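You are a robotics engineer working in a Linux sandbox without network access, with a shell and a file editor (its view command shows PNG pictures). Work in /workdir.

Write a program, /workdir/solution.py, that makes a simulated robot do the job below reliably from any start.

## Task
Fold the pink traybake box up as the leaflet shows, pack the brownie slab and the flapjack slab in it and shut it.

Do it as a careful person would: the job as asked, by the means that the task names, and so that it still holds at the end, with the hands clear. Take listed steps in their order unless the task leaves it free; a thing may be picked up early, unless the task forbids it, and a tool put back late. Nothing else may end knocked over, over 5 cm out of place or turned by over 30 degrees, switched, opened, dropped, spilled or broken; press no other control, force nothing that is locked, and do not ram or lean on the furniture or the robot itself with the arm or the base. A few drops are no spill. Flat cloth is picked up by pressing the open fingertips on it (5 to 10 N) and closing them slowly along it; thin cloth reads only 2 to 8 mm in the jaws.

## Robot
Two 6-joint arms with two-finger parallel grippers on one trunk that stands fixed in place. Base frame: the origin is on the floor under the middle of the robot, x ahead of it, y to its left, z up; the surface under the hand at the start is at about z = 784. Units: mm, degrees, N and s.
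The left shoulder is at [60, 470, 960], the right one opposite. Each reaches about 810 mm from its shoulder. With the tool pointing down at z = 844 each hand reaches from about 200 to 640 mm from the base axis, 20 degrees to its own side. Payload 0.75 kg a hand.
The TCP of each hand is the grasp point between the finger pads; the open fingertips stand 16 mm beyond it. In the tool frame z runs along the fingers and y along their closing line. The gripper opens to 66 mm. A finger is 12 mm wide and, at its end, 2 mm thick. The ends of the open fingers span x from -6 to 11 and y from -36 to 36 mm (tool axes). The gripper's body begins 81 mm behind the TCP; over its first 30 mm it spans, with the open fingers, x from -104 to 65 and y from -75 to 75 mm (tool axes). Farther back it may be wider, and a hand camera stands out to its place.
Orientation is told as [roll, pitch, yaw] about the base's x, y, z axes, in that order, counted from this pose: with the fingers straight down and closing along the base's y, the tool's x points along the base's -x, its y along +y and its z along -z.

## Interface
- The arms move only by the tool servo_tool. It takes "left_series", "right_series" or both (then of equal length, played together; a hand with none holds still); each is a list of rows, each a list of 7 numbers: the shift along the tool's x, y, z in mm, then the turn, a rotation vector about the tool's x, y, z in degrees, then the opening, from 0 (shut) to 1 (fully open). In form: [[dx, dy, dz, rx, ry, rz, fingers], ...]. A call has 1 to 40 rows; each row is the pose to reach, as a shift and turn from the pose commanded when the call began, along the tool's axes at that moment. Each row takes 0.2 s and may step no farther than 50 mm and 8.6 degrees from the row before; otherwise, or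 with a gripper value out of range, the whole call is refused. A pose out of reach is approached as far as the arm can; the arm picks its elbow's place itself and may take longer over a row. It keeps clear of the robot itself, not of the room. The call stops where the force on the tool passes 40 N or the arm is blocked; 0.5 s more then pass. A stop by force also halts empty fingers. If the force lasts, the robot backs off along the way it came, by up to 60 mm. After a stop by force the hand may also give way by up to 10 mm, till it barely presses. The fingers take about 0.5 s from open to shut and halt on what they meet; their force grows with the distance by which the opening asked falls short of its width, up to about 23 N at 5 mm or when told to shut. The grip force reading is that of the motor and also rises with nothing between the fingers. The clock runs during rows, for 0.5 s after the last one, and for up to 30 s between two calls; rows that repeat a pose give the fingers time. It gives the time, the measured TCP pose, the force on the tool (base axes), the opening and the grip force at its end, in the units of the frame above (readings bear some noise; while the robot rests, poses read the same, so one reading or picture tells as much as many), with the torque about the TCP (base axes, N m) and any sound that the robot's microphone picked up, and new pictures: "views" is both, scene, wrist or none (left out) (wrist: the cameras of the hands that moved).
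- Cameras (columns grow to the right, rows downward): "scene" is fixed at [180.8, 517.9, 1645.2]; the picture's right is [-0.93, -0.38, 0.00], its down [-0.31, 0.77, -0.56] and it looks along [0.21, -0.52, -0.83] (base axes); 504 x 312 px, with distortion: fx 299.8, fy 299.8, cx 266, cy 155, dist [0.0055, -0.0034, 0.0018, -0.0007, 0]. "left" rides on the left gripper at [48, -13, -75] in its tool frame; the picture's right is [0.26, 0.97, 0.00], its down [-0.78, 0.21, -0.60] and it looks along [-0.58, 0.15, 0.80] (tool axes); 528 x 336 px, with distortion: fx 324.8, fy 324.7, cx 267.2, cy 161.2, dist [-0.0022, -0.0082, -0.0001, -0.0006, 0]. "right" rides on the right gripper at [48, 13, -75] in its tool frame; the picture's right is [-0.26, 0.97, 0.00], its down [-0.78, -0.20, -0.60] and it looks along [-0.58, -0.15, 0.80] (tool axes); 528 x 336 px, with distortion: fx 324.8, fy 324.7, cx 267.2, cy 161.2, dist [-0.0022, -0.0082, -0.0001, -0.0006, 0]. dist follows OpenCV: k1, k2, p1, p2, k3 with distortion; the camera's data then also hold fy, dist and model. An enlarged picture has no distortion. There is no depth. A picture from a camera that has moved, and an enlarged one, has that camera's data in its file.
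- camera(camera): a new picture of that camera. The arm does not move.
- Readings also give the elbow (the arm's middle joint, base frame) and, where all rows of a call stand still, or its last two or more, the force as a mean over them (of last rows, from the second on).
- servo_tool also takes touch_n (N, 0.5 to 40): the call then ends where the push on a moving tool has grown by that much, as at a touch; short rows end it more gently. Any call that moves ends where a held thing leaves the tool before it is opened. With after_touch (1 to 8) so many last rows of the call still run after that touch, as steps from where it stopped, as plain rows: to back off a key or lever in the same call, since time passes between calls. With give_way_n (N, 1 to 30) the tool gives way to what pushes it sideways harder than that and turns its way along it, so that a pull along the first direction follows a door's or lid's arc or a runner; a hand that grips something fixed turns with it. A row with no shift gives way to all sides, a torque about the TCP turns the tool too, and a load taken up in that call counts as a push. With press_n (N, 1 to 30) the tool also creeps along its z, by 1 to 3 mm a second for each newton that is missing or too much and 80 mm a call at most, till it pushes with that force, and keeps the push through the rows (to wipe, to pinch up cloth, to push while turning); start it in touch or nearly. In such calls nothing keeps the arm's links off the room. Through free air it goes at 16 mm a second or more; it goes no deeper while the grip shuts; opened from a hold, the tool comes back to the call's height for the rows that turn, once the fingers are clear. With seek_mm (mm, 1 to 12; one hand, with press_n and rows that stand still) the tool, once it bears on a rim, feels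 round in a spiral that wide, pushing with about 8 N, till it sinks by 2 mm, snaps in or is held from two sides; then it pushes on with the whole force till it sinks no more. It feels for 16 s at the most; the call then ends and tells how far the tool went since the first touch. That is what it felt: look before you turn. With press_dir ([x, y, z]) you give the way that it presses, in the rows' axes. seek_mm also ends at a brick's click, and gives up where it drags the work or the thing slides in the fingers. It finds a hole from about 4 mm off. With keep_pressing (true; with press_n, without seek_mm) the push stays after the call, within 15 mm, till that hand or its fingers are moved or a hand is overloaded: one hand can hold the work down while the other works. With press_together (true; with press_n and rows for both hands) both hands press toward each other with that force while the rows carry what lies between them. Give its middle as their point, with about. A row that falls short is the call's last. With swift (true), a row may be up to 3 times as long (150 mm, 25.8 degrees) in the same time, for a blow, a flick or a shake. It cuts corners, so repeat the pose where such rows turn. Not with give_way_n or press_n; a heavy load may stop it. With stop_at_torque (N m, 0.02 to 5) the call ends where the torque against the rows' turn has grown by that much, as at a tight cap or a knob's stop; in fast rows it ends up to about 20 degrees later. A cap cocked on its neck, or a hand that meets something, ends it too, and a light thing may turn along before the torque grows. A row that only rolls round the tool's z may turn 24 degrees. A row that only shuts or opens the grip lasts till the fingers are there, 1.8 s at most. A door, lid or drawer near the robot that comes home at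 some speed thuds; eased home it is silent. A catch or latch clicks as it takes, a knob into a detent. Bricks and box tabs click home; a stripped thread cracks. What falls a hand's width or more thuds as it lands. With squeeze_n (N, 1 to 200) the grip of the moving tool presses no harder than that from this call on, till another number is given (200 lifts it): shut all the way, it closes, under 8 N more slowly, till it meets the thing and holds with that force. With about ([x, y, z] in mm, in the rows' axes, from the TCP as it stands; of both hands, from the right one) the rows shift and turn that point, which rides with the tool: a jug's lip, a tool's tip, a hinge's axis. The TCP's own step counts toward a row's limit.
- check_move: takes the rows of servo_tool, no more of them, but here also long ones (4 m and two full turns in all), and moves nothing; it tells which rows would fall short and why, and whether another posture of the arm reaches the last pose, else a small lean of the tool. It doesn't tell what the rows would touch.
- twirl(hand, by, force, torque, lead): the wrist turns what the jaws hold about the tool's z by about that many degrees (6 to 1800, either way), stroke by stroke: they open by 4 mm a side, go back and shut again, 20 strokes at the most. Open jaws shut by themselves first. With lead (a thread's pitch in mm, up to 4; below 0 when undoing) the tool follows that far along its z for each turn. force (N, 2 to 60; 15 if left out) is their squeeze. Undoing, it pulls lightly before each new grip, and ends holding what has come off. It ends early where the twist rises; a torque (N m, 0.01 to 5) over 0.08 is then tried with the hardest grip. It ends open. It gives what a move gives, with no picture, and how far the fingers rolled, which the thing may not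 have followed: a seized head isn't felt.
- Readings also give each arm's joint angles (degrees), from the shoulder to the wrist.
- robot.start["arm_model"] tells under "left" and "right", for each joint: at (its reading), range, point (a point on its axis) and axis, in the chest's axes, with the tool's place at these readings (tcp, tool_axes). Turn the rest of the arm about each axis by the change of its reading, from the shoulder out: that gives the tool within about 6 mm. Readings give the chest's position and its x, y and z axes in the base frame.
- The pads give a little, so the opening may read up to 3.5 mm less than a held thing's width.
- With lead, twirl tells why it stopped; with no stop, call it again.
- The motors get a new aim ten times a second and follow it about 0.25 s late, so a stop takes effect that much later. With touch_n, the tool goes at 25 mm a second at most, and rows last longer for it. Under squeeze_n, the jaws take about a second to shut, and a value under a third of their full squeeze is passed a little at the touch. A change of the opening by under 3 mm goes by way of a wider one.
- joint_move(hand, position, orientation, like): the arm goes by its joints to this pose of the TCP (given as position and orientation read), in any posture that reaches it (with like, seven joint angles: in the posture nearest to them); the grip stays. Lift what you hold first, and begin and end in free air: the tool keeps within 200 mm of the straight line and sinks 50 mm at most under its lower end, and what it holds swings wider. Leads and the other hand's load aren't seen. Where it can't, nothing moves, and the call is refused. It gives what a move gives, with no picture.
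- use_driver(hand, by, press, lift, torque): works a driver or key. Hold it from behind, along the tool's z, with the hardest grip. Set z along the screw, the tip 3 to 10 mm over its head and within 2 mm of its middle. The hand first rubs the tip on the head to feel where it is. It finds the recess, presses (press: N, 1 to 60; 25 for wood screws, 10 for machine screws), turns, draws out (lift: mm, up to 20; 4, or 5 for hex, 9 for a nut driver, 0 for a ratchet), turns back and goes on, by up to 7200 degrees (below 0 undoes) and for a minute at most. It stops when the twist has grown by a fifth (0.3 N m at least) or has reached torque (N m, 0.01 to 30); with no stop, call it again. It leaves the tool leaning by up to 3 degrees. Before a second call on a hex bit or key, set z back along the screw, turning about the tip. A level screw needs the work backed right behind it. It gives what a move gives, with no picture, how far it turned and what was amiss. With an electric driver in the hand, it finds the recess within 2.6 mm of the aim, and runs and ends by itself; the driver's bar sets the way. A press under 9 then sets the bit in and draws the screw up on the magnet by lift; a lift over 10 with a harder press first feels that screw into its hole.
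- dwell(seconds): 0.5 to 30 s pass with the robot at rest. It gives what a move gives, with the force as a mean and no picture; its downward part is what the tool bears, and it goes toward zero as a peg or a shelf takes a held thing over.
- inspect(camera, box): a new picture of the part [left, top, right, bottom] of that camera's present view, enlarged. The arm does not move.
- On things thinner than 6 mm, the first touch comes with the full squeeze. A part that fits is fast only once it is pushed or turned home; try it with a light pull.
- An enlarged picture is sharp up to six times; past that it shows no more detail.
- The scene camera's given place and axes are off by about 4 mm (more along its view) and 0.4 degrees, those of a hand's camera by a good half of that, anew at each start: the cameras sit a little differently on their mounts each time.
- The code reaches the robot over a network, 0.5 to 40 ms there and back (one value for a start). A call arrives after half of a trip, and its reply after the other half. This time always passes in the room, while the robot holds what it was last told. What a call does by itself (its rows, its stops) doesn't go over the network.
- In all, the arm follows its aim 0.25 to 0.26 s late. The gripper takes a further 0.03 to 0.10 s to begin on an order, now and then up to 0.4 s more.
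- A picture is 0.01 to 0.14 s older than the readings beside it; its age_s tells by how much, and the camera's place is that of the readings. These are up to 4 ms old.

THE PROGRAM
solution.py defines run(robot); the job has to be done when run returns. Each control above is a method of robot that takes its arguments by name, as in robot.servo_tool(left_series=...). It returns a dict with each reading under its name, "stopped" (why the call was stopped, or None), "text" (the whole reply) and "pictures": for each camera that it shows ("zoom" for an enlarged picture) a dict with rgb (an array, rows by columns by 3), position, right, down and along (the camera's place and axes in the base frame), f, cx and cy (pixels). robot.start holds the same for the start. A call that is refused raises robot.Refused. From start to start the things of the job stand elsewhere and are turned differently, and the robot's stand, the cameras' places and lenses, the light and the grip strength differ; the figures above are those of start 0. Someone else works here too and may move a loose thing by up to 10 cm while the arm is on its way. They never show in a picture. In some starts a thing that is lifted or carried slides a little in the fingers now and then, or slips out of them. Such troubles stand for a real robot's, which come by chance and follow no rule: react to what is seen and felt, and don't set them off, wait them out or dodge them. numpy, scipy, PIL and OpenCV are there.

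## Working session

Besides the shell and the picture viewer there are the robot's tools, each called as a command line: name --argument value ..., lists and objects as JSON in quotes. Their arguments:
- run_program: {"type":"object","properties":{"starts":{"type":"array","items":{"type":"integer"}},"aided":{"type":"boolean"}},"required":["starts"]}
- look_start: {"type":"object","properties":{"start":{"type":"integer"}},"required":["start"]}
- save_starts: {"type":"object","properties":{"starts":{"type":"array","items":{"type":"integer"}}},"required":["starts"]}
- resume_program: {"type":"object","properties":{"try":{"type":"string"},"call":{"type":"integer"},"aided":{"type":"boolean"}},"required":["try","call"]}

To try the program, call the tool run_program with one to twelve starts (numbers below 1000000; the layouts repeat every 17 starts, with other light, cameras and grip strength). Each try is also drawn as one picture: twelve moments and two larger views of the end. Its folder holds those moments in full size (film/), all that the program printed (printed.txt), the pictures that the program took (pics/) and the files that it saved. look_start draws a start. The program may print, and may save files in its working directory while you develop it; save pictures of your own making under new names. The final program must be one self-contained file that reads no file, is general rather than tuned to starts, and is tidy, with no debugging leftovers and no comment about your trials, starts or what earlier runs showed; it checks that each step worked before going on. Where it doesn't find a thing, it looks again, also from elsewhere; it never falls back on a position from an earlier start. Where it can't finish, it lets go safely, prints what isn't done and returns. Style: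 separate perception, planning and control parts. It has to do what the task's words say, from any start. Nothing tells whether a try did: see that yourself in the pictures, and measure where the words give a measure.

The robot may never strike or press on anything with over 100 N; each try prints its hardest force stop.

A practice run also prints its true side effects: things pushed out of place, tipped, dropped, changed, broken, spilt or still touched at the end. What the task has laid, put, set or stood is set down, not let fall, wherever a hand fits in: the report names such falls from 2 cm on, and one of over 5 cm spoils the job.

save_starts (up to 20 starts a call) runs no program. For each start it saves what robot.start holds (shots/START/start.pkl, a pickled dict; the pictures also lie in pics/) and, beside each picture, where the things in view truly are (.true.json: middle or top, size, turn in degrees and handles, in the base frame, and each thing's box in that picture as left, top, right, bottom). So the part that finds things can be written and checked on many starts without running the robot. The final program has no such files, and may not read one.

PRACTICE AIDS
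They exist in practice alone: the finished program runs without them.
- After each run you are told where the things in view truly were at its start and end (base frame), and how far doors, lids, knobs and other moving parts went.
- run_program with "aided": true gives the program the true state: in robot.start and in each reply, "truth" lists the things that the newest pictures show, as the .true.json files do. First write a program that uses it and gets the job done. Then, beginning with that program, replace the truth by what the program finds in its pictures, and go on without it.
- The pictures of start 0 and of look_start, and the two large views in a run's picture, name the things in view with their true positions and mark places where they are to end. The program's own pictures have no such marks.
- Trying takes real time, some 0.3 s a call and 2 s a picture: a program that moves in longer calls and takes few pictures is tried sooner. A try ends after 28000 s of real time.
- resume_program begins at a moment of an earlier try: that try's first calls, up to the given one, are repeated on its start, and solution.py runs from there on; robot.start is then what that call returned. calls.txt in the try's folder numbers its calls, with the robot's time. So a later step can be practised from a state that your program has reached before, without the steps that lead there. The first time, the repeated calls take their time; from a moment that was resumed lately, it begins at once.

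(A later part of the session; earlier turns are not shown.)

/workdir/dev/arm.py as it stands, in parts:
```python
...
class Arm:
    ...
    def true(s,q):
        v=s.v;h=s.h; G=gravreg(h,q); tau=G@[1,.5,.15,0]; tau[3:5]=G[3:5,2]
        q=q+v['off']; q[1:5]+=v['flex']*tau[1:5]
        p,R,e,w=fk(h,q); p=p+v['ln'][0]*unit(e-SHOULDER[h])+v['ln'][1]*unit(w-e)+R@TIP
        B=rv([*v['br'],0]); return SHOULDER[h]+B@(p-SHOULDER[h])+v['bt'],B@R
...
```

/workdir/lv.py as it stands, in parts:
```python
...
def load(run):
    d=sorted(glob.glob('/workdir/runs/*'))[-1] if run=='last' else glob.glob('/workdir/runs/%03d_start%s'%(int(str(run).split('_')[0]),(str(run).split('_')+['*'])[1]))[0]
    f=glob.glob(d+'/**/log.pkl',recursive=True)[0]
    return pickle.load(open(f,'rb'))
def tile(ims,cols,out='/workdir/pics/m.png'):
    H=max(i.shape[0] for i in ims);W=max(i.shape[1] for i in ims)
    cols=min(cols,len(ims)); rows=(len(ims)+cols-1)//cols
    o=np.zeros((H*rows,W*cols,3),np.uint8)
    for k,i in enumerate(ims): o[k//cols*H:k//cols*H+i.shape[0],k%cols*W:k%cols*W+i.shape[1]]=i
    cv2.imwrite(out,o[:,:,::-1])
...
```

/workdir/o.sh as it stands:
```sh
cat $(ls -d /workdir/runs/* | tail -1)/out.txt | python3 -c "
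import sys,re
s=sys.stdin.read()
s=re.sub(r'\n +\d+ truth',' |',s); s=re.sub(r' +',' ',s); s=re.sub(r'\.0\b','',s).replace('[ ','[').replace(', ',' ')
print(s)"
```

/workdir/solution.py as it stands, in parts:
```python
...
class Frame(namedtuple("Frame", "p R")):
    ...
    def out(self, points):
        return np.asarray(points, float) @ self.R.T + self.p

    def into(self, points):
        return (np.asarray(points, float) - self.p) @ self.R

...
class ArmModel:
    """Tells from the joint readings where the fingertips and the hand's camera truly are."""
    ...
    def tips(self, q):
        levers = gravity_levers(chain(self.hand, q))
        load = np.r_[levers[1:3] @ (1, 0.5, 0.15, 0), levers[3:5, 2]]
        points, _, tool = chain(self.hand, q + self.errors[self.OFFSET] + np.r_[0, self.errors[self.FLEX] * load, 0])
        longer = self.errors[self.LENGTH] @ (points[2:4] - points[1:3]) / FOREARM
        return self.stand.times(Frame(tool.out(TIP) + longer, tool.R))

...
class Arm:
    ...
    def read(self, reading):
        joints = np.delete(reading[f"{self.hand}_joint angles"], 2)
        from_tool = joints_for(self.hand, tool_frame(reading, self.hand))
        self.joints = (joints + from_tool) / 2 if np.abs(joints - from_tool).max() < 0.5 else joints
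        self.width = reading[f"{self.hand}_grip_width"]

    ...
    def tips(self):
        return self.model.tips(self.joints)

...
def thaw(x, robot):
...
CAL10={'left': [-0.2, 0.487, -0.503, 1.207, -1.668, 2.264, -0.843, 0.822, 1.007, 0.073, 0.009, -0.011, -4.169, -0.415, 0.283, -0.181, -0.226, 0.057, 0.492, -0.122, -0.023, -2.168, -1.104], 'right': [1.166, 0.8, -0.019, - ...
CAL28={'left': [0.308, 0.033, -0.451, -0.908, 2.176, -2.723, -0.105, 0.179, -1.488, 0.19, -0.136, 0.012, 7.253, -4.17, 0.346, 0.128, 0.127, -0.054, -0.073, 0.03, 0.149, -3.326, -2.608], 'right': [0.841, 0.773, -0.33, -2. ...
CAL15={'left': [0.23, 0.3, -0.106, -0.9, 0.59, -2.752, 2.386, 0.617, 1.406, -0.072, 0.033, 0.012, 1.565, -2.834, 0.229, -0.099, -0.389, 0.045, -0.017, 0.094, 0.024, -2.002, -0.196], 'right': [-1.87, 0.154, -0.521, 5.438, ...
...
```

```bash
cd /workdir && ./o.sh | grep -v -e brownie -e flapjack; python3 - <<'E'
import lv,cv2
L=[e for e in lv.load('last') if e['r'].get('pictures')]
ims=[]
for e in L[::4]+L[-1:]:
    im=cv2.resize(e['r']['pictures']['zoom']['rgb'],None,fx=.7,fy=.7,interpolation=cv2.INTER_AREA); cv2.putText(im,str(e['n']),(3,14),0,.5,(255,255,0)); ims.append(im)
lv.tile(ims,4)
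E
```

```text
== look call 446 t 733
 447 look (409.6 -34.2 1.1) BW=42
== lower_lid call 447 t 733
 r[1 -105 85] e[1 -1 0] 450 look (409.6 -34.2 1.1) 
 r[-1 -87 50] e[-1 0 0] 452 look (409.6 -34.2 1.1) 
 l[1 309 154] e[0 1 3] 454 look (409.7 -34.2 1.1) 
 l[1 238 78] e[0 0 2] 456 look (409.6 -34.2 1.1) 
 l[1 177 53] e[-1 -1 2] 458 look (409.6 -34.1 1) 
 l[3 178 51] e[2 0 0] r[0 -79 48] e[0 0 -2] 461 look (409.6 -34.2 1.1) 
 l[2 167 62] e[1 0 0] r[0 -79 48] e[0 0 -2] 463 look (409.7 -34 1) BW=47
 l[2 154 73] e[1 0 1] r[0 -79 48] e[0 0 -2] 465 look (409.7 -34 1.1) BW=55 NBE=87
 l[2 138 82] e[1 -1 1] r[0 -79 49] e[0 0 -1] 467 look (409.6 -34.2 1.1) BW=63
 l[0 125 88] e[-1 0 1] r[-1 -79 49] e[-1 1 -1] 469 look (409.6 -34.2 1.2) BW=70
 l[0 107 91] e[-1 -2 0] r[-1 -79 49] e[-1 1 -1] 471 look (409.6 -34.2 1.2) BW=79 L=12
 l[-1 91 92] e[-2 -2 0] r[-1 -78 49] e[-1 1 -1] 473 look (409.5 -34 1.2) BW=87
 l[-1 76 91] e[-2 -2 0] r[-1 -78 50] e[-1 1 0] 475 look (409.6 -34 1.2) BW=90 L=20
 l[0 69 88] e[-1 -3 0] r[0 -79 50] e[0 1 0] 477 look (410.1 -34.3 1) L=29
 l[0 65 85] e[-1 -1 0] r[0 -79 50] e[0 1 0] 479 look (410.3 -34.4 0.8) L=35
 l[0 60 81] e[-1 -1 -1] r[0 -79 50] e[0 1 0] 481 look (410.2 -34.4 0.8) L=44
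 l[0 56 78] e[-1 -1 1] r[1 -79 50] e[1 1 0] 483 look (411.1 -34.7 0.8) L=50
 l[0 52 71] e[-1 -1 -1] r[1 -79 50] e[1 1 0] 485 look (411 -34.6 0.8) L=59
 487 look (411 -34.6 0.8) 
== tuck_flap call 487 t 763
 r[1 -117 50] e[1 -2 0] 489 look (411 -34.6 0.8) 
 r[3 -117 132] e[3 -1 0] 491 look (411 -35.4 0.9) 
 r[0 -78 131] e[0 -2 -1] 493 look (411 -35.4 0.9) 
 l[-1 51 72] e[-2 -1 0] r[-1 -72 120] e[-1 2 0] 496 look (411 -35.3 0.9) 
 l[-1 49 73] e[-2 -4 1] r[0 -70 117] e[0 2 1] 498 look (411.1 -36 0.7) FL=71
 l[-2 49 73] e[-3 -3 1] r[0 -67 113] e[0 3 2] 500 look (411.2 -36 0.7) FL=80
 l[-2 49 73] e[-3 -4 1] r[-1 -63 108] e[-1 3 1] 502 look (411.1 -35.9 0.7) FL=90
 l[-2 48 74] e[-3 -4 2] r[-1 -59 106] e[-1 4 1] 504 look (411.1 -36.7 0.7) FL=102
 l[-2 48 74] e[-2 -5 2] r[-1 -56 104] e[-1 4 2] 506 look (410.9 -37.1 0.2) FL=111
 l[-2 48 74] e[-3 -5 2] r[-3 -51 101] e[-3 5 2] 508 look (410.2 -37.4 -0.2) FL=121
 509 look (410.2 -37.4 -0.2) 
 l[-2 47 72] e[-2 -5 3] r[-5 -51 95] e[-5 7 2] 511 look (409 -40.5 -1.5) L=62 FL=124
 l[-1 45 70] e[-2 -5 4] r[-8 -52 81] e[-8 9 1] 513 look (409 -41.6 -1.4) L=65 FL=126
 l[-1 44 67] e[-2 -6 4] r[-10 -53 69] e[-10 10 1] 515 look (409 -41.7 -1.4) L=70
 516 look (409 -41.7 -1.4) 
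 l[1 48 64] e[0 -1 2] r[0 -67 67] e[0 1 -1] 518 look (410.1 -42.7 -1.4) L=74 FL=99
 l[0 48 64] e[0 -1 2] r[0 -91 80] e[0 1 -1] 520 look (410.1 -42.6 -1.4) 
 521 look (410.1 -42.6 -1.4) 
== press_lid call 521 t 786
 l[0 48 60] e[0 -1 2] 523 look (410.3 -42.9 -1.4) L=79
 l[0 48 56] e[0 0 1] 525 look (410.6 -43.2 -1.4) L=85 FL=94
 l[0 49 50] e[-1 1 0] 527 look (410.5 -43.1 -1.4) BW=88 L=92 FL=88
 l[-1 51 47] e[-1 3 -3] 529 look (410 -42.5 -1.4) L=95 FL=85
 530 look (410 -42.5 -1.4) 
 l[2 48 50] e[1 0 0] 533 look (410.4 -43.2 -1.7) 
 l[3 53 67] e[3 -1 2] 535 look (410.4 -43.2 -1.7) 
 536 look (410.4 -43.2 -1.7) 
 537 l [3 53 122] err [2.8 -1.5 2.5] F[4 -4 1] w66
 539 look (410.4 -43.2 -1.7) 
== end call 539 t 820
```

View /workdir/pics/m.png

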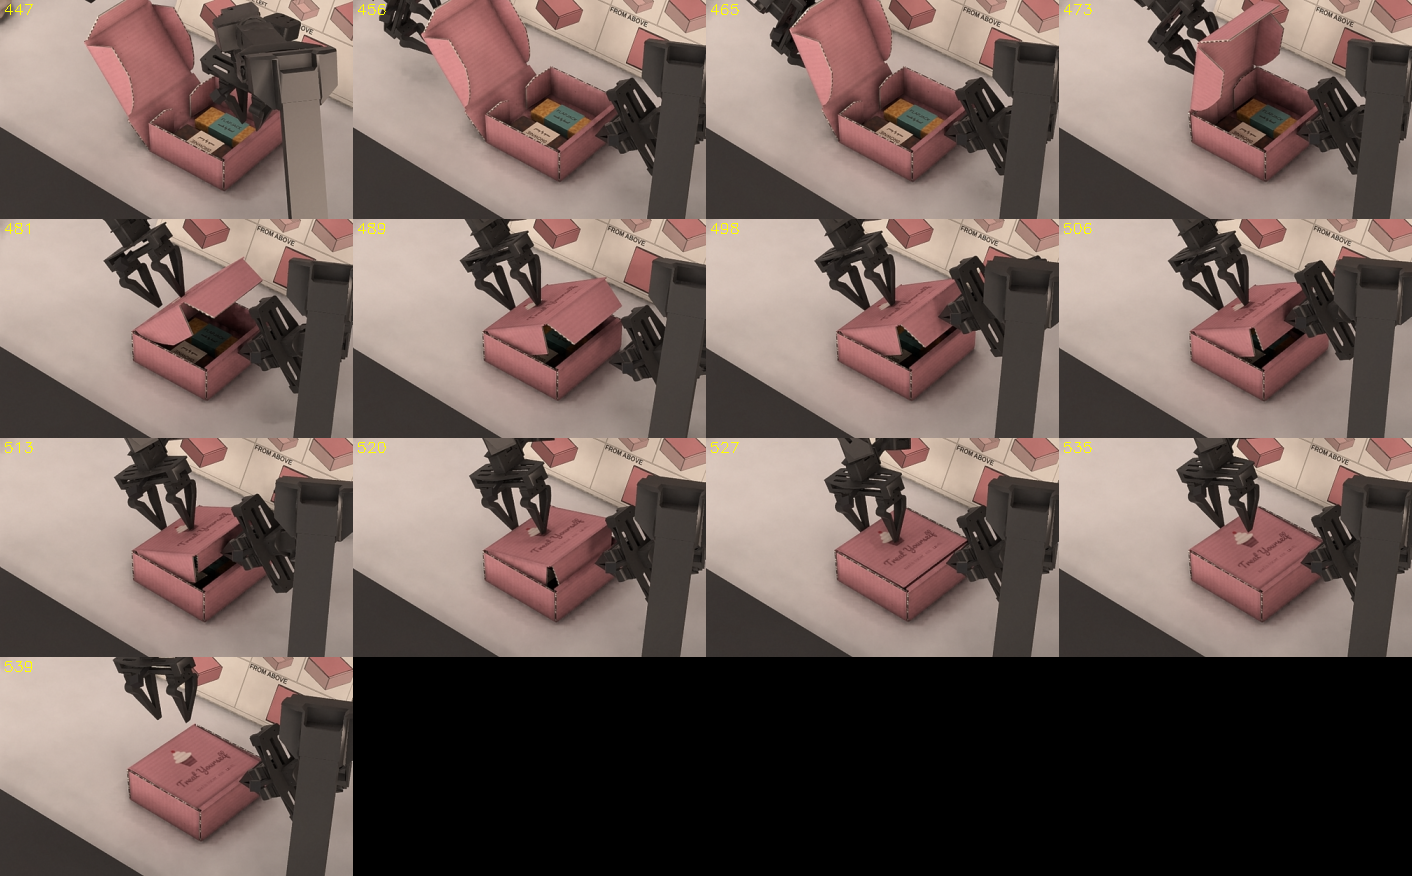

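```bash
cd /workdir
cp -r src src_v1; cp /tmp/t2.py dev/t2.py; cat /tmp/t2.py; cat dev/off.py; ls /tmp/*.py; ls -d runs/006*; tail -25 runs/006_start10/solution.py; python3 - <<'E'
import pickle,numpy as np
for s in range(17):
    p=pickle.load(open('/workdir/shots/%d/start.pkl'%s,'rb'))['pictures']['scene']
    print(s,np.round(p['position']),np.round(p['along'],2),round(p['f']),end=' | ' if s%2==0 else '\n')
print(p.keys())
E
```

```text
exec(open('/workdir/dev/off.py').read())
D=pickle.load(open('/tmp/cal.pkl','rb'))
np.set_printoptions(precision=2)
def rv(x): return Rot.from_rotvec(np.radians(x)).as_matrix()
M={}
for h in ('left','right'):
    ms=[d['mount'] for k in D if k[1]==h for d in D[k]]
    M[h]=(np.mean([m[0] for m in ms],0),Rot.from_matrix([m[1] for m in ms]).mean().as_matrix())
    print(h,M[h][0],np.std([m[0] for m in ms],0),np.round(M[h][1].T,4).tolist(),np.degrees(np.std([Rot.from_matrix(m[1]@M[h][1].T).as_rotvec() for m in ms],0)))
groups=dict(off=6,mt=3,mr=3,bt=3,br=2,flex=4,dirn=6,gs=4,ln=2)
def model(h,d,v):
    q=d['q']+v['off']
    G=gravreg(h,d['q']); tau=G@[1,.5,.15,0]; tau[3:5]=G[3:5,2]
    q[1:5]+=v['flex']*tau[1:5]+v['gs']*np.tanh(tau[1:5]*10)
    q+=v['dirn']*d['sg']
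    p,R,e,w=fk(h,q); p=p+v['ln'][0]*unit(e-SHOULDER[h])+v['ln'][1]*unit(w-e)
    B=rv([*v['br'],0]); p=SHOULDER[h]+B@(p-SHOULDER[h])+v['bt']; R=B@R
    return p+R@(v['mt']+rv(v['mr'])@M[h][0]),R@rv(v['mr'])@M[h][1]
def fit(k,use,verbose=False):
    h=k[1]; ds=D[k]
    for i,d in enumerate(ds): d['sg']=np.sign(d['qc']-ds[i-1]['qc'])
    ds=[d for d in ds[1:] if d['n']>0.7*d['vis'] and d['n']>90]
    def unpack(x):
        v={g:np.zeros(n) for g,n in groups.items()};i=0
        for g in use: v[g]=x[i:i+groups[g]]; i+=groups[g]
        return v
    def errs(x):
        v=unpack(x);o=[]
        for d in ds:
            p,R=model(h,d,v); c=d['c']; t=M[h][1].T@-M[h][0]
            o.append(np.r_[c.p+c.R@t-p-R@t,np.degrees(Rot.from_matrix(c.R@R.T).as_rotvec())])
        return np.array(o)
    o=least_squares(lambda x:np.r_[(errs(x)*[1,1,1,4,4,4]).ravel(),x*.1],np.zeros(sum(groups[g] for g in use)),loss='soft_l1')
    E=errs(o.x)
    print(k,len(ds),'rms',np.sqrt((E**2).mean(0)),{g:unpack(o.x)[g].round(1).tolist() for g in use} if verbose else '')
    return E,ds
if __name__=='__main__':
  for use,vb in ((['off','mt','mr'],0),(['off','mt','mr','flex'],1),(['off','mt','mr','bt','br','flex'],1),(list(groups),1)):
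    print(use)
    for k in D: fit(k,use,vb)
import sys; sys.path.insert(0,'/workdir')
for _f in ('kin','ctl','x','vis'): exec(open('/workdir/dev/%s.py'%_f).read())
from lv import tile,load
import json,glob
def truth_of(s):
    T={}
    for c in ['scene','left','right']:
        for t in json.load(open(f'/workdir/shots/{s}/pics/000_{c}.true.json'))['things']: T[t['name']]=t
    return T
def exact_box(T):
    G={'box':(0,0),'left front ear':(-111,-102.7),'right front ear':(111,-102.7),'left back ear':(-111,102.6),'right back ear':(111,102.6),'inner wall':(0,-171.8),'wall top':(0,-139.1),'front wall':(0,-106.2),'left side':(-111.1,0),'right side':(111.1,0),'left lid wing':(-99.4,210.7),'right lid wing':(99.4,210.7),'back wall':(0,106.2),'lid':(0,207.3),'lid flap':(0,303.5)}
    T={n.replace('pink traybake box ','').replace('pink traybake ',''):t for n,t in T.items()}
    a=np.array([complex(*G[n]) for n in G if n in T]); b=np.array([complex(*T[n]['centre'][:2]) for n in G if n in T])
    r=np.sum((b-b.mean())*np.conj(a-a.mean())); r/=abs(r); c=b.mean()-r*a.mean()
    return Box([c.real,c.imag],np.degrees(np.angle(r)))
/tmp/a.py
/tmp/b.py
/tmp/d.py
/tmp/d1.py
/tmp/e.py
/tmp/fr.py
/tmp/ov.py
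/tmp/t.py
/tmp/t2.py
/tmp/t3.py
/tmp/t4.py
/tmp/top.py
runs/006_start10
runs/006_start15
runs/006_start28
def goq(g,h,q,grip=None,**kw):
    q0=ik(h,*g.cmd[h][:2]); n=int(np.ceil(np.abs(q-q0).max()/3))+1
    return g.go(**{h:[(*fk(h,q0+(q-q0)*t)[:2],grip) for t in np.linspace(0,1,n+1)[1:]]},v=45,**kw)
def main(g):
    b=truebox(g); rng=np.random.default_rng(int(g.robot.start['pictures']['scene']['rgb'].sum())%1000)
    g.show=lambda *a:None; g.tell=lambda *a:None
    park={'left':[330,560,1050],'right':[330,-560,1050]}
    for h in park: g.jm(h,park[h],DOWN)
    g.cam('scene'); snap(g,b,'blank',330,(0,60,0))
    for h in park:
        n=0
        while n<26:
            p=np.array([rng.uniform(220,520),rng.uniform(-250,330),784+rng.uniform(90,220)])
            R=Rot.from_rotvec(np.radians([*rng.uniform(-50,50,2),0])).as_matrix()@rz(rng.uniform(-180,180))@DOWN
            if not ok(h,p,R): continue
            q=ik(h,p,R)
            if abs(q[3])>90 or q[4]<20 or q[4]>115 or abs(q[5])>165 or q[2]<35: continue
            c=p+R@[48,0,-75]; d=R@[-.58,.15 if h=='left' else -.15,.8]
            if d[2]>-.5: continue
            hit=b.R.T@(c+d*(784-c[2])/d[2]-b.c)
            if abs(hit[0])>70 or not -120<hit[1]<240: continue
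            q0=ik(h,*g.cmd[h][:2]); path=np.array([fk(h,q0+(q-q0)*t)[0] for t in np.linspace(0,1,20)])
            if path[:,2].min()<860 or path[:,0].max()>540: continue
            goq(g,h,q,1); g.cam(h,'cal'); n+=1
        g.jm(h,park[h],DOWN)
0 [ 181.  518. 1645.] [ 0.21 -0.52 -0.83] 300 | 1 [  75. -861. 2096.] [ 0.23  0.6  -0.76] 435
2 [  60. -681. 1825.] [ 0.26  0.59 -0.76] 435 | 3 [-175. -854. 1995.] [ 0.43  0.48 -0.76] 435
4 [ 176.  693. 1571.] [ 0.27 -0.66 -0.7 ] 298 | 5 [ 309.  682. 1523.] [ 0.15 -0.69 -0.71] 321
6 [-108. -294. 1528.] [ 0.55  0.41 -0.73] 432 | 7 [  94. -440. 1673.] [ 0.29  0.43 -0.86] 323
8 [ 154.  770. 1516.] [ 0.24 -0.67 -0.7 ] 323 | 9 [-115. -761. 1601.] [ 0.51  0.55 -0.66] 409
10 [-404. -438. 1886.] [ 0.61  0.32 -0.72] 435 | 11 [-136. -444. 1514.] [ 0.59  0.43 -0.68] 435
12 [ 199.  185. 1825.] [ 0.24 -0.12 -0.96] 311 | 13 [-162. -726. 1591.] [ 0.59  0.54 -0.6 ] 435
14 [  30. -387. 1621.] [ 0.42  0.45 -0.79] 408 | 15 [-198. -292. 1477.] [ 0.66  0.39 -0.64] 435
16 [ 332.  825. 1492.] [ 0.18 -0.71 -0.68] 329 | dict_keys(['position', 'right', 'down', 'along', 'f', 'cx', 'cy', 'fy', 'dist', 'model', 'age_s', 'rgb'])
```

```bash
cd /workdir && python3 - <<'E'
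import lv,cv2
L=[e for e in lv.load('40_28') if e['r'].get('pictures')]
ims=[]
print([(e['n'],list(e['r']['pictures'])[0][0]) for e in L if e['n']<240][::7])
for e in L:
    if e['n'] in (22,74,100,101,170,171,172,215,216,217,236,238):
        c,p=list(e['r']['pictures'].items())[0]
        im=p['rgb'].copy(); im=cv2.resize(im,None,fx=.9,fy=.9,interpolation=cv2.INTER_AREA); cv2.putText(im,str(e['n'])+c,(3,14),0,.5,(255,255,0)); ims.append(im)
lv.tile(ims,3); print(p.keys(), [ (k,v) for k,v in L[5]['r']['pictures'].get('zoom',{}).items() if k!='rgb'])
E
cat /tmp/t3.py /tmp/t4.py | head -70
```

```text
[(3, 's'), (23, 'l'), (38, 'l'), (55, 'l'), (77, 'l'), (92, 'l'), (108, 'z'), (124, 'l'), (147, 'r'), (170, 'z'), (183, 'l'), (194, 'r'), (212, 'r'), (229, 'r')]
dict_keys(['position', 'right', 'down', 'along', 'f', 'cx', 'cy', 'fy', 'dist', 'model', 'age_s', 'rgb']) []
exec(open('/workdir/dev/off.py').read())
D=pickle.load(open('/tmp/cal.pkl','rb'))
MT={('6_10','left'):[-1.2,1.1,2.5],('6_10','right'):[-1,2.8,-1.7],('6_28','left'):[-.8,.1,0],('6_28','right'):[.6,1.7,-.6],('6_15','left'):[2.2,.7,2.5],('6_15','right'):[.5,2.1,-2.9]}
ims=[]
for k,ds in D.items():
    im=np.median([d['c'].rgb for d in ds],0).astype('uint8'); c=ds[0]['c']; s=-1 if k[1]=='left' else 1
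    p=np.array([47.7,12.65*s,-74.8])+MT[k]; R=ds[0]['mount'][1]
    for sd in (-1,1):
        u0=c.proj(np.array([2.5,33*sd,12]),p,R).astype(int)
        crop=cv2.resize(im[u0[1]-32:u0[1]+32,u0[0]-32:u0[0]+32],None,fx=4,fy=4,interpolation=cv2.INTER_CUBIC)
        crop=(255*(crop/255)**.6).astype('uint8')
        for x in (-4,4):
            for y in (33,34.5):
                u=(c.proj(np.array([x,y*sd,16.]),p,R)-u0+32.5)*4; cv2.circle(crop,tuple(u.astype(int)),2,(255,0,0) if x>0 else (0,0,255),-1)
        ims.append(crop)
tile(ims,4)
exec(open('/tmp/t2.py').read().replace("__name__=='__main__'","0").replace("return E,ds","return unpack(o.x)").replace("x*.1]","x*np.array([.3]*6+[.4]*3+[4]*3+[.25]*3+[1.4]*2+[3,1,3,3]+[.5]*2)]"))
C={}
for k in D: C.setdefault(int(k[0][2:]),{})[k[1]]={g:v.round(3).tolist() for g,v in fit(k,['off','mt','mr','bt','br','flex','ln']).items() if g not in('dirn','gs')}
open('/workdir/dev/cal.py','w').write('CAL=%r\n'%C)
for s in (10,11,15): b=exact_box(truth_of(s)); print(b.c,b.yaw)
```

View /workdir/pics/m.png

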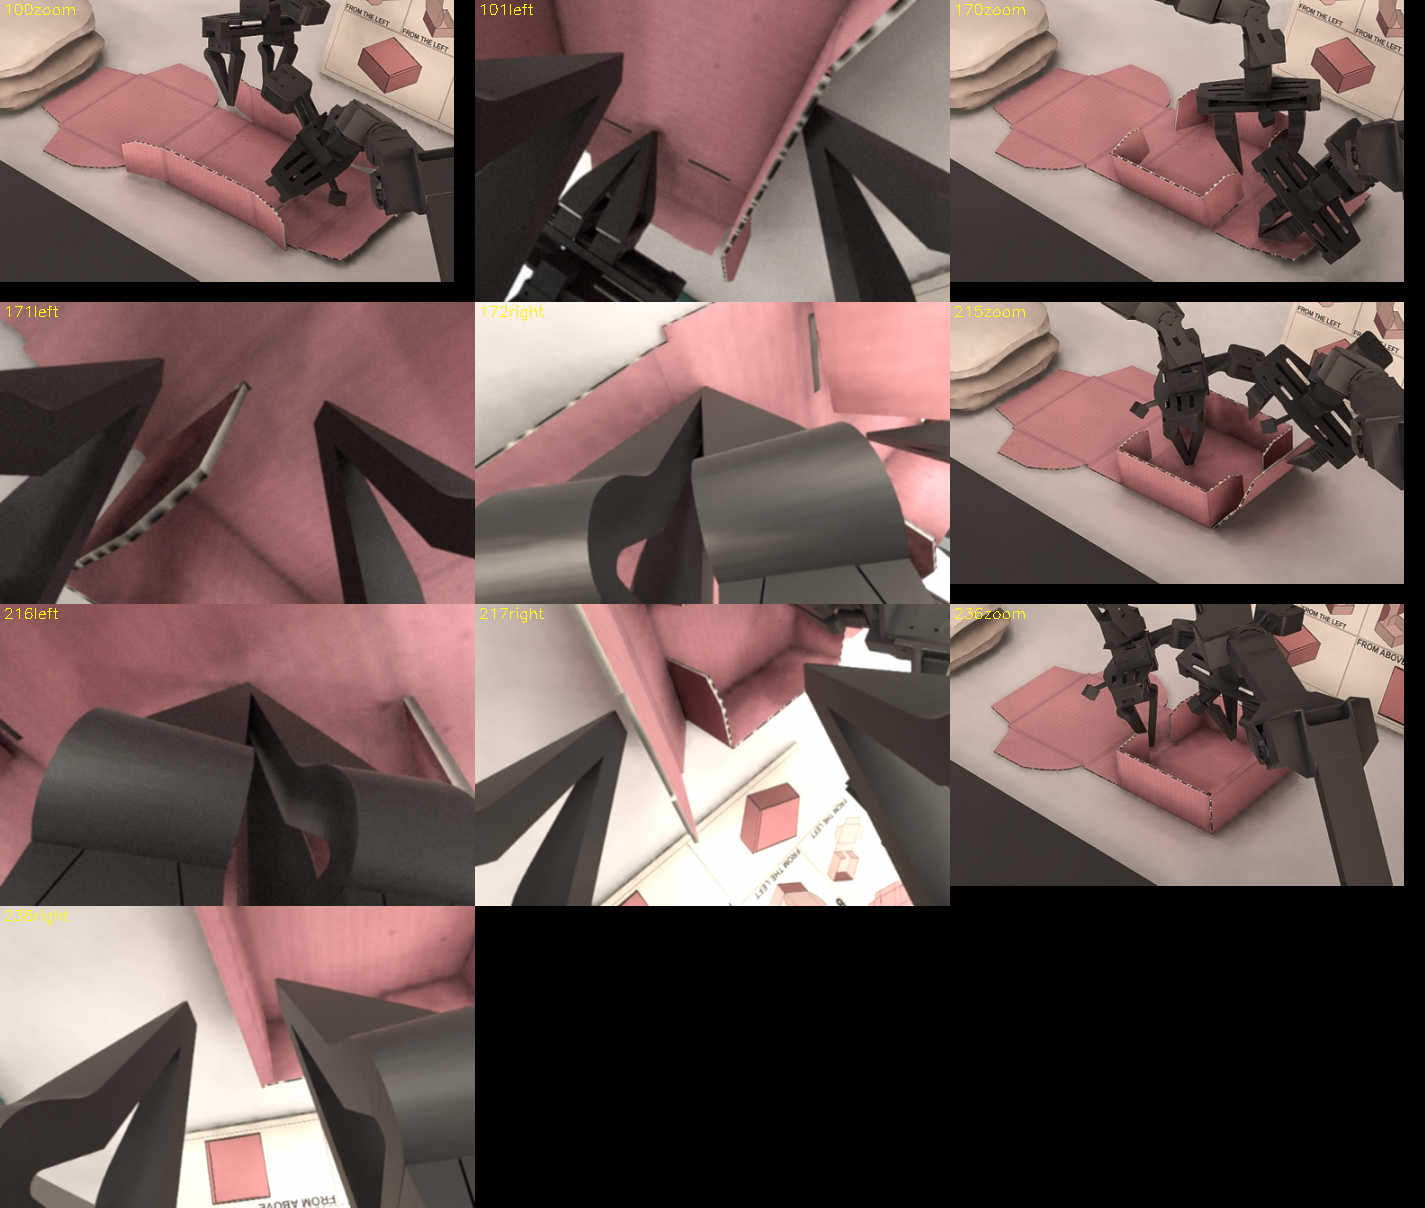

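```bash
cd /workdir && cat > /tmp/a.py <<'E'
import sys; sys.path.insert(0,'/workdir')
import lv,glob
exec(open('/workdir/solution.py').read())
for run,C in (('40_28',CAL28),('40_10',CAL10),('40_15',CAL15)):
  L=lv.load(run); M=ArmModel('left',np.array(C['left'])); B=None
  for i,e in enumerate(L):
    if e['job'] and e['job'][2]['box']: B=thaw(e['job'][2]['box'],None)
    if e['kw'].get('squeeze_n')==12:
        o=''
        for f in L[i-1:i+2]:
            r=f['r']; T=M.tips(np.delete(r['left_joint angles'],2)); w=r['left_grip_width']
            P=B.into(T.out([(0,-w/2,0),(0,w/2,0)])); k=int(abs(P[0,1]-P[1,1])>abs(P[0,0]-P[1,0])); P=P[np.argsort(np.abs(P[:,k]))]
            o+=' | w%.1f in%s out%s Fz%.0f ff%.0f'%(w,P[0,[k,2]],P[1,[k,2]],r['left_force'][2],r['left_finger_force'])
        print(run,e['n'],o)
import json
print([ [t['centre'][2] for t in json.load(open('/workdir/shots/%d/pics/000_scene.true.json'%s))['things'] if 'flapjack' in t['name']] for s in range(17)])
E
python3 /tmp/a.py
```

```text
40_28 25  | w65.9 in[-77.7   2.1] out[-143.5   -0.9] Fz20 ff0 | w61.8 in[-79.3   2.1] out[-141.1   -0.8] Fz16 ff10 | w55.7 in[-84.2   3.1] out[-132.1   31.5] Fz16 ff11
40_28 40  | w65.6 in[76.1  2.6] out[141.6  -0.1] Fz18 ff0 | w60.2 in[80.2  2.9] out[140.4   0.5] Fz17 ff12 | w56.0 in[79.4  3.7] out[127.6  32.3] Fz18 ff11
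40_28 57  | w65.0 in[-136.8    2.9] out[-201.7   -0.3] Fz22 ff0 | w59.8 in[-140.9    2.2] out[-200.7   -0.6] Fz21 ff11 | w58.9 in[-140.6    3.7] out[-191.2   33.9] Fz20 ff10
40_28 315  | w65.9 in[-69.7   2. ] out[-135.5   -0.9] Fz18 ff1 | w57.4 in[-72.3   2. ] out[-129.7   -0.6] Fz17 ff10 | w51.0 in[-77.6   3. ] out[-121.9   28.3] Fz20 ff9
40_28 330  | w65.8 in[68.6  2.3] out[134.3  -0.2] Fz17 ff0 | w56.8 in[71.7  2.8] out[128.4   0.4] Fz20 ff10 | w27.2 in[75.7  3.7] out[99.5 16.8] Fz15 ff0
40_28 347  | w65.6 in[270.9   2. ] out[336.5  -0.6] Fz16 ff0 | w56.3 in[273.4   2.7] out[329.7   0.2] Fz18 ff11 | w51.0 in[277.9   3.2] out[322.2  28.4] Fz20 ff8
40_10 25  | w65.7 in[-78.    0.8] out[-143.6   -1.9] Fz15 ff0 | w61.2 in[-80.    0.8] out[-141.1   -1.8] Fz14 ff10 | w56.2 in[-84.    2.4] out[-132.3   31.1] Fz15 ff8
40_10 40  | w66.1 in[77.8  1.3] out[143.9  -1.7] Fz17 ff0 | w60.8 in[79.6  0.7] out[140.3  -2.2] Fz17 ff10 | w55.9 in[81.3  1.8] out[129.4  30.2] Fz14 ff10
40_10 56  | w65.4 in[-136.    1.] out[-201.4   -1.9] Fz12 ff0 | w60.8 in[-138.8    1. ] out[-199.5   -1.8] Fz14 ff10 | w60.0 in[-135.5    1.7] out[-187.2   32.2] Fz13 ff9
40_10 323  | w66.1 in[-73.8   1. ] out[-139.9   -1.2] Fz16 ff0 | w51.3 in[-79.6   1.2] out[-130.8   -0.8] Fz16 ff10 | w48.3 in[-80.8   1.9] out[-122.7   26. ] Fz13 ff10
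40_10 338  | w65.4 in[70.6  1.1] out[135.9  -1.8] Fz17 ff0 | w56.6 in[73.8  0.7] out[130.3  -2.1] Fz18 ff10 | w36.5 in[77.3  2.1] out[109.3  19.7] Fz12 ff0
40_10 355  | w65.7 in[272.1   1.4] out[337.8  -1.5] Fz16 ff0 | w54.3 in[277.1   1. ] out[331.4  -1.5] Fz13 ff10 | w49.0 in[281.7   1.7] out[324.4  25.8] Fz18 ff7
40_15 25  | w65.7 in[-78.9   1.7] out[-144.5   -1.2] Fz20 ff0 | w60.4 in[-80.6   2. ] out[-140.9   -0.7] Fz17 ff9 | w58.9 in[-80.7   2.8] out[-131.7   32.4] Fz22 ff10
[[793.0], [793.0], [793.0], [793.0], [793.0], [793.0], [793.0], [793.0], [793.0], [793.0], [793.0], [793.0], [793.0], [793.0], [793.0], [793.0], [793.0]]
```

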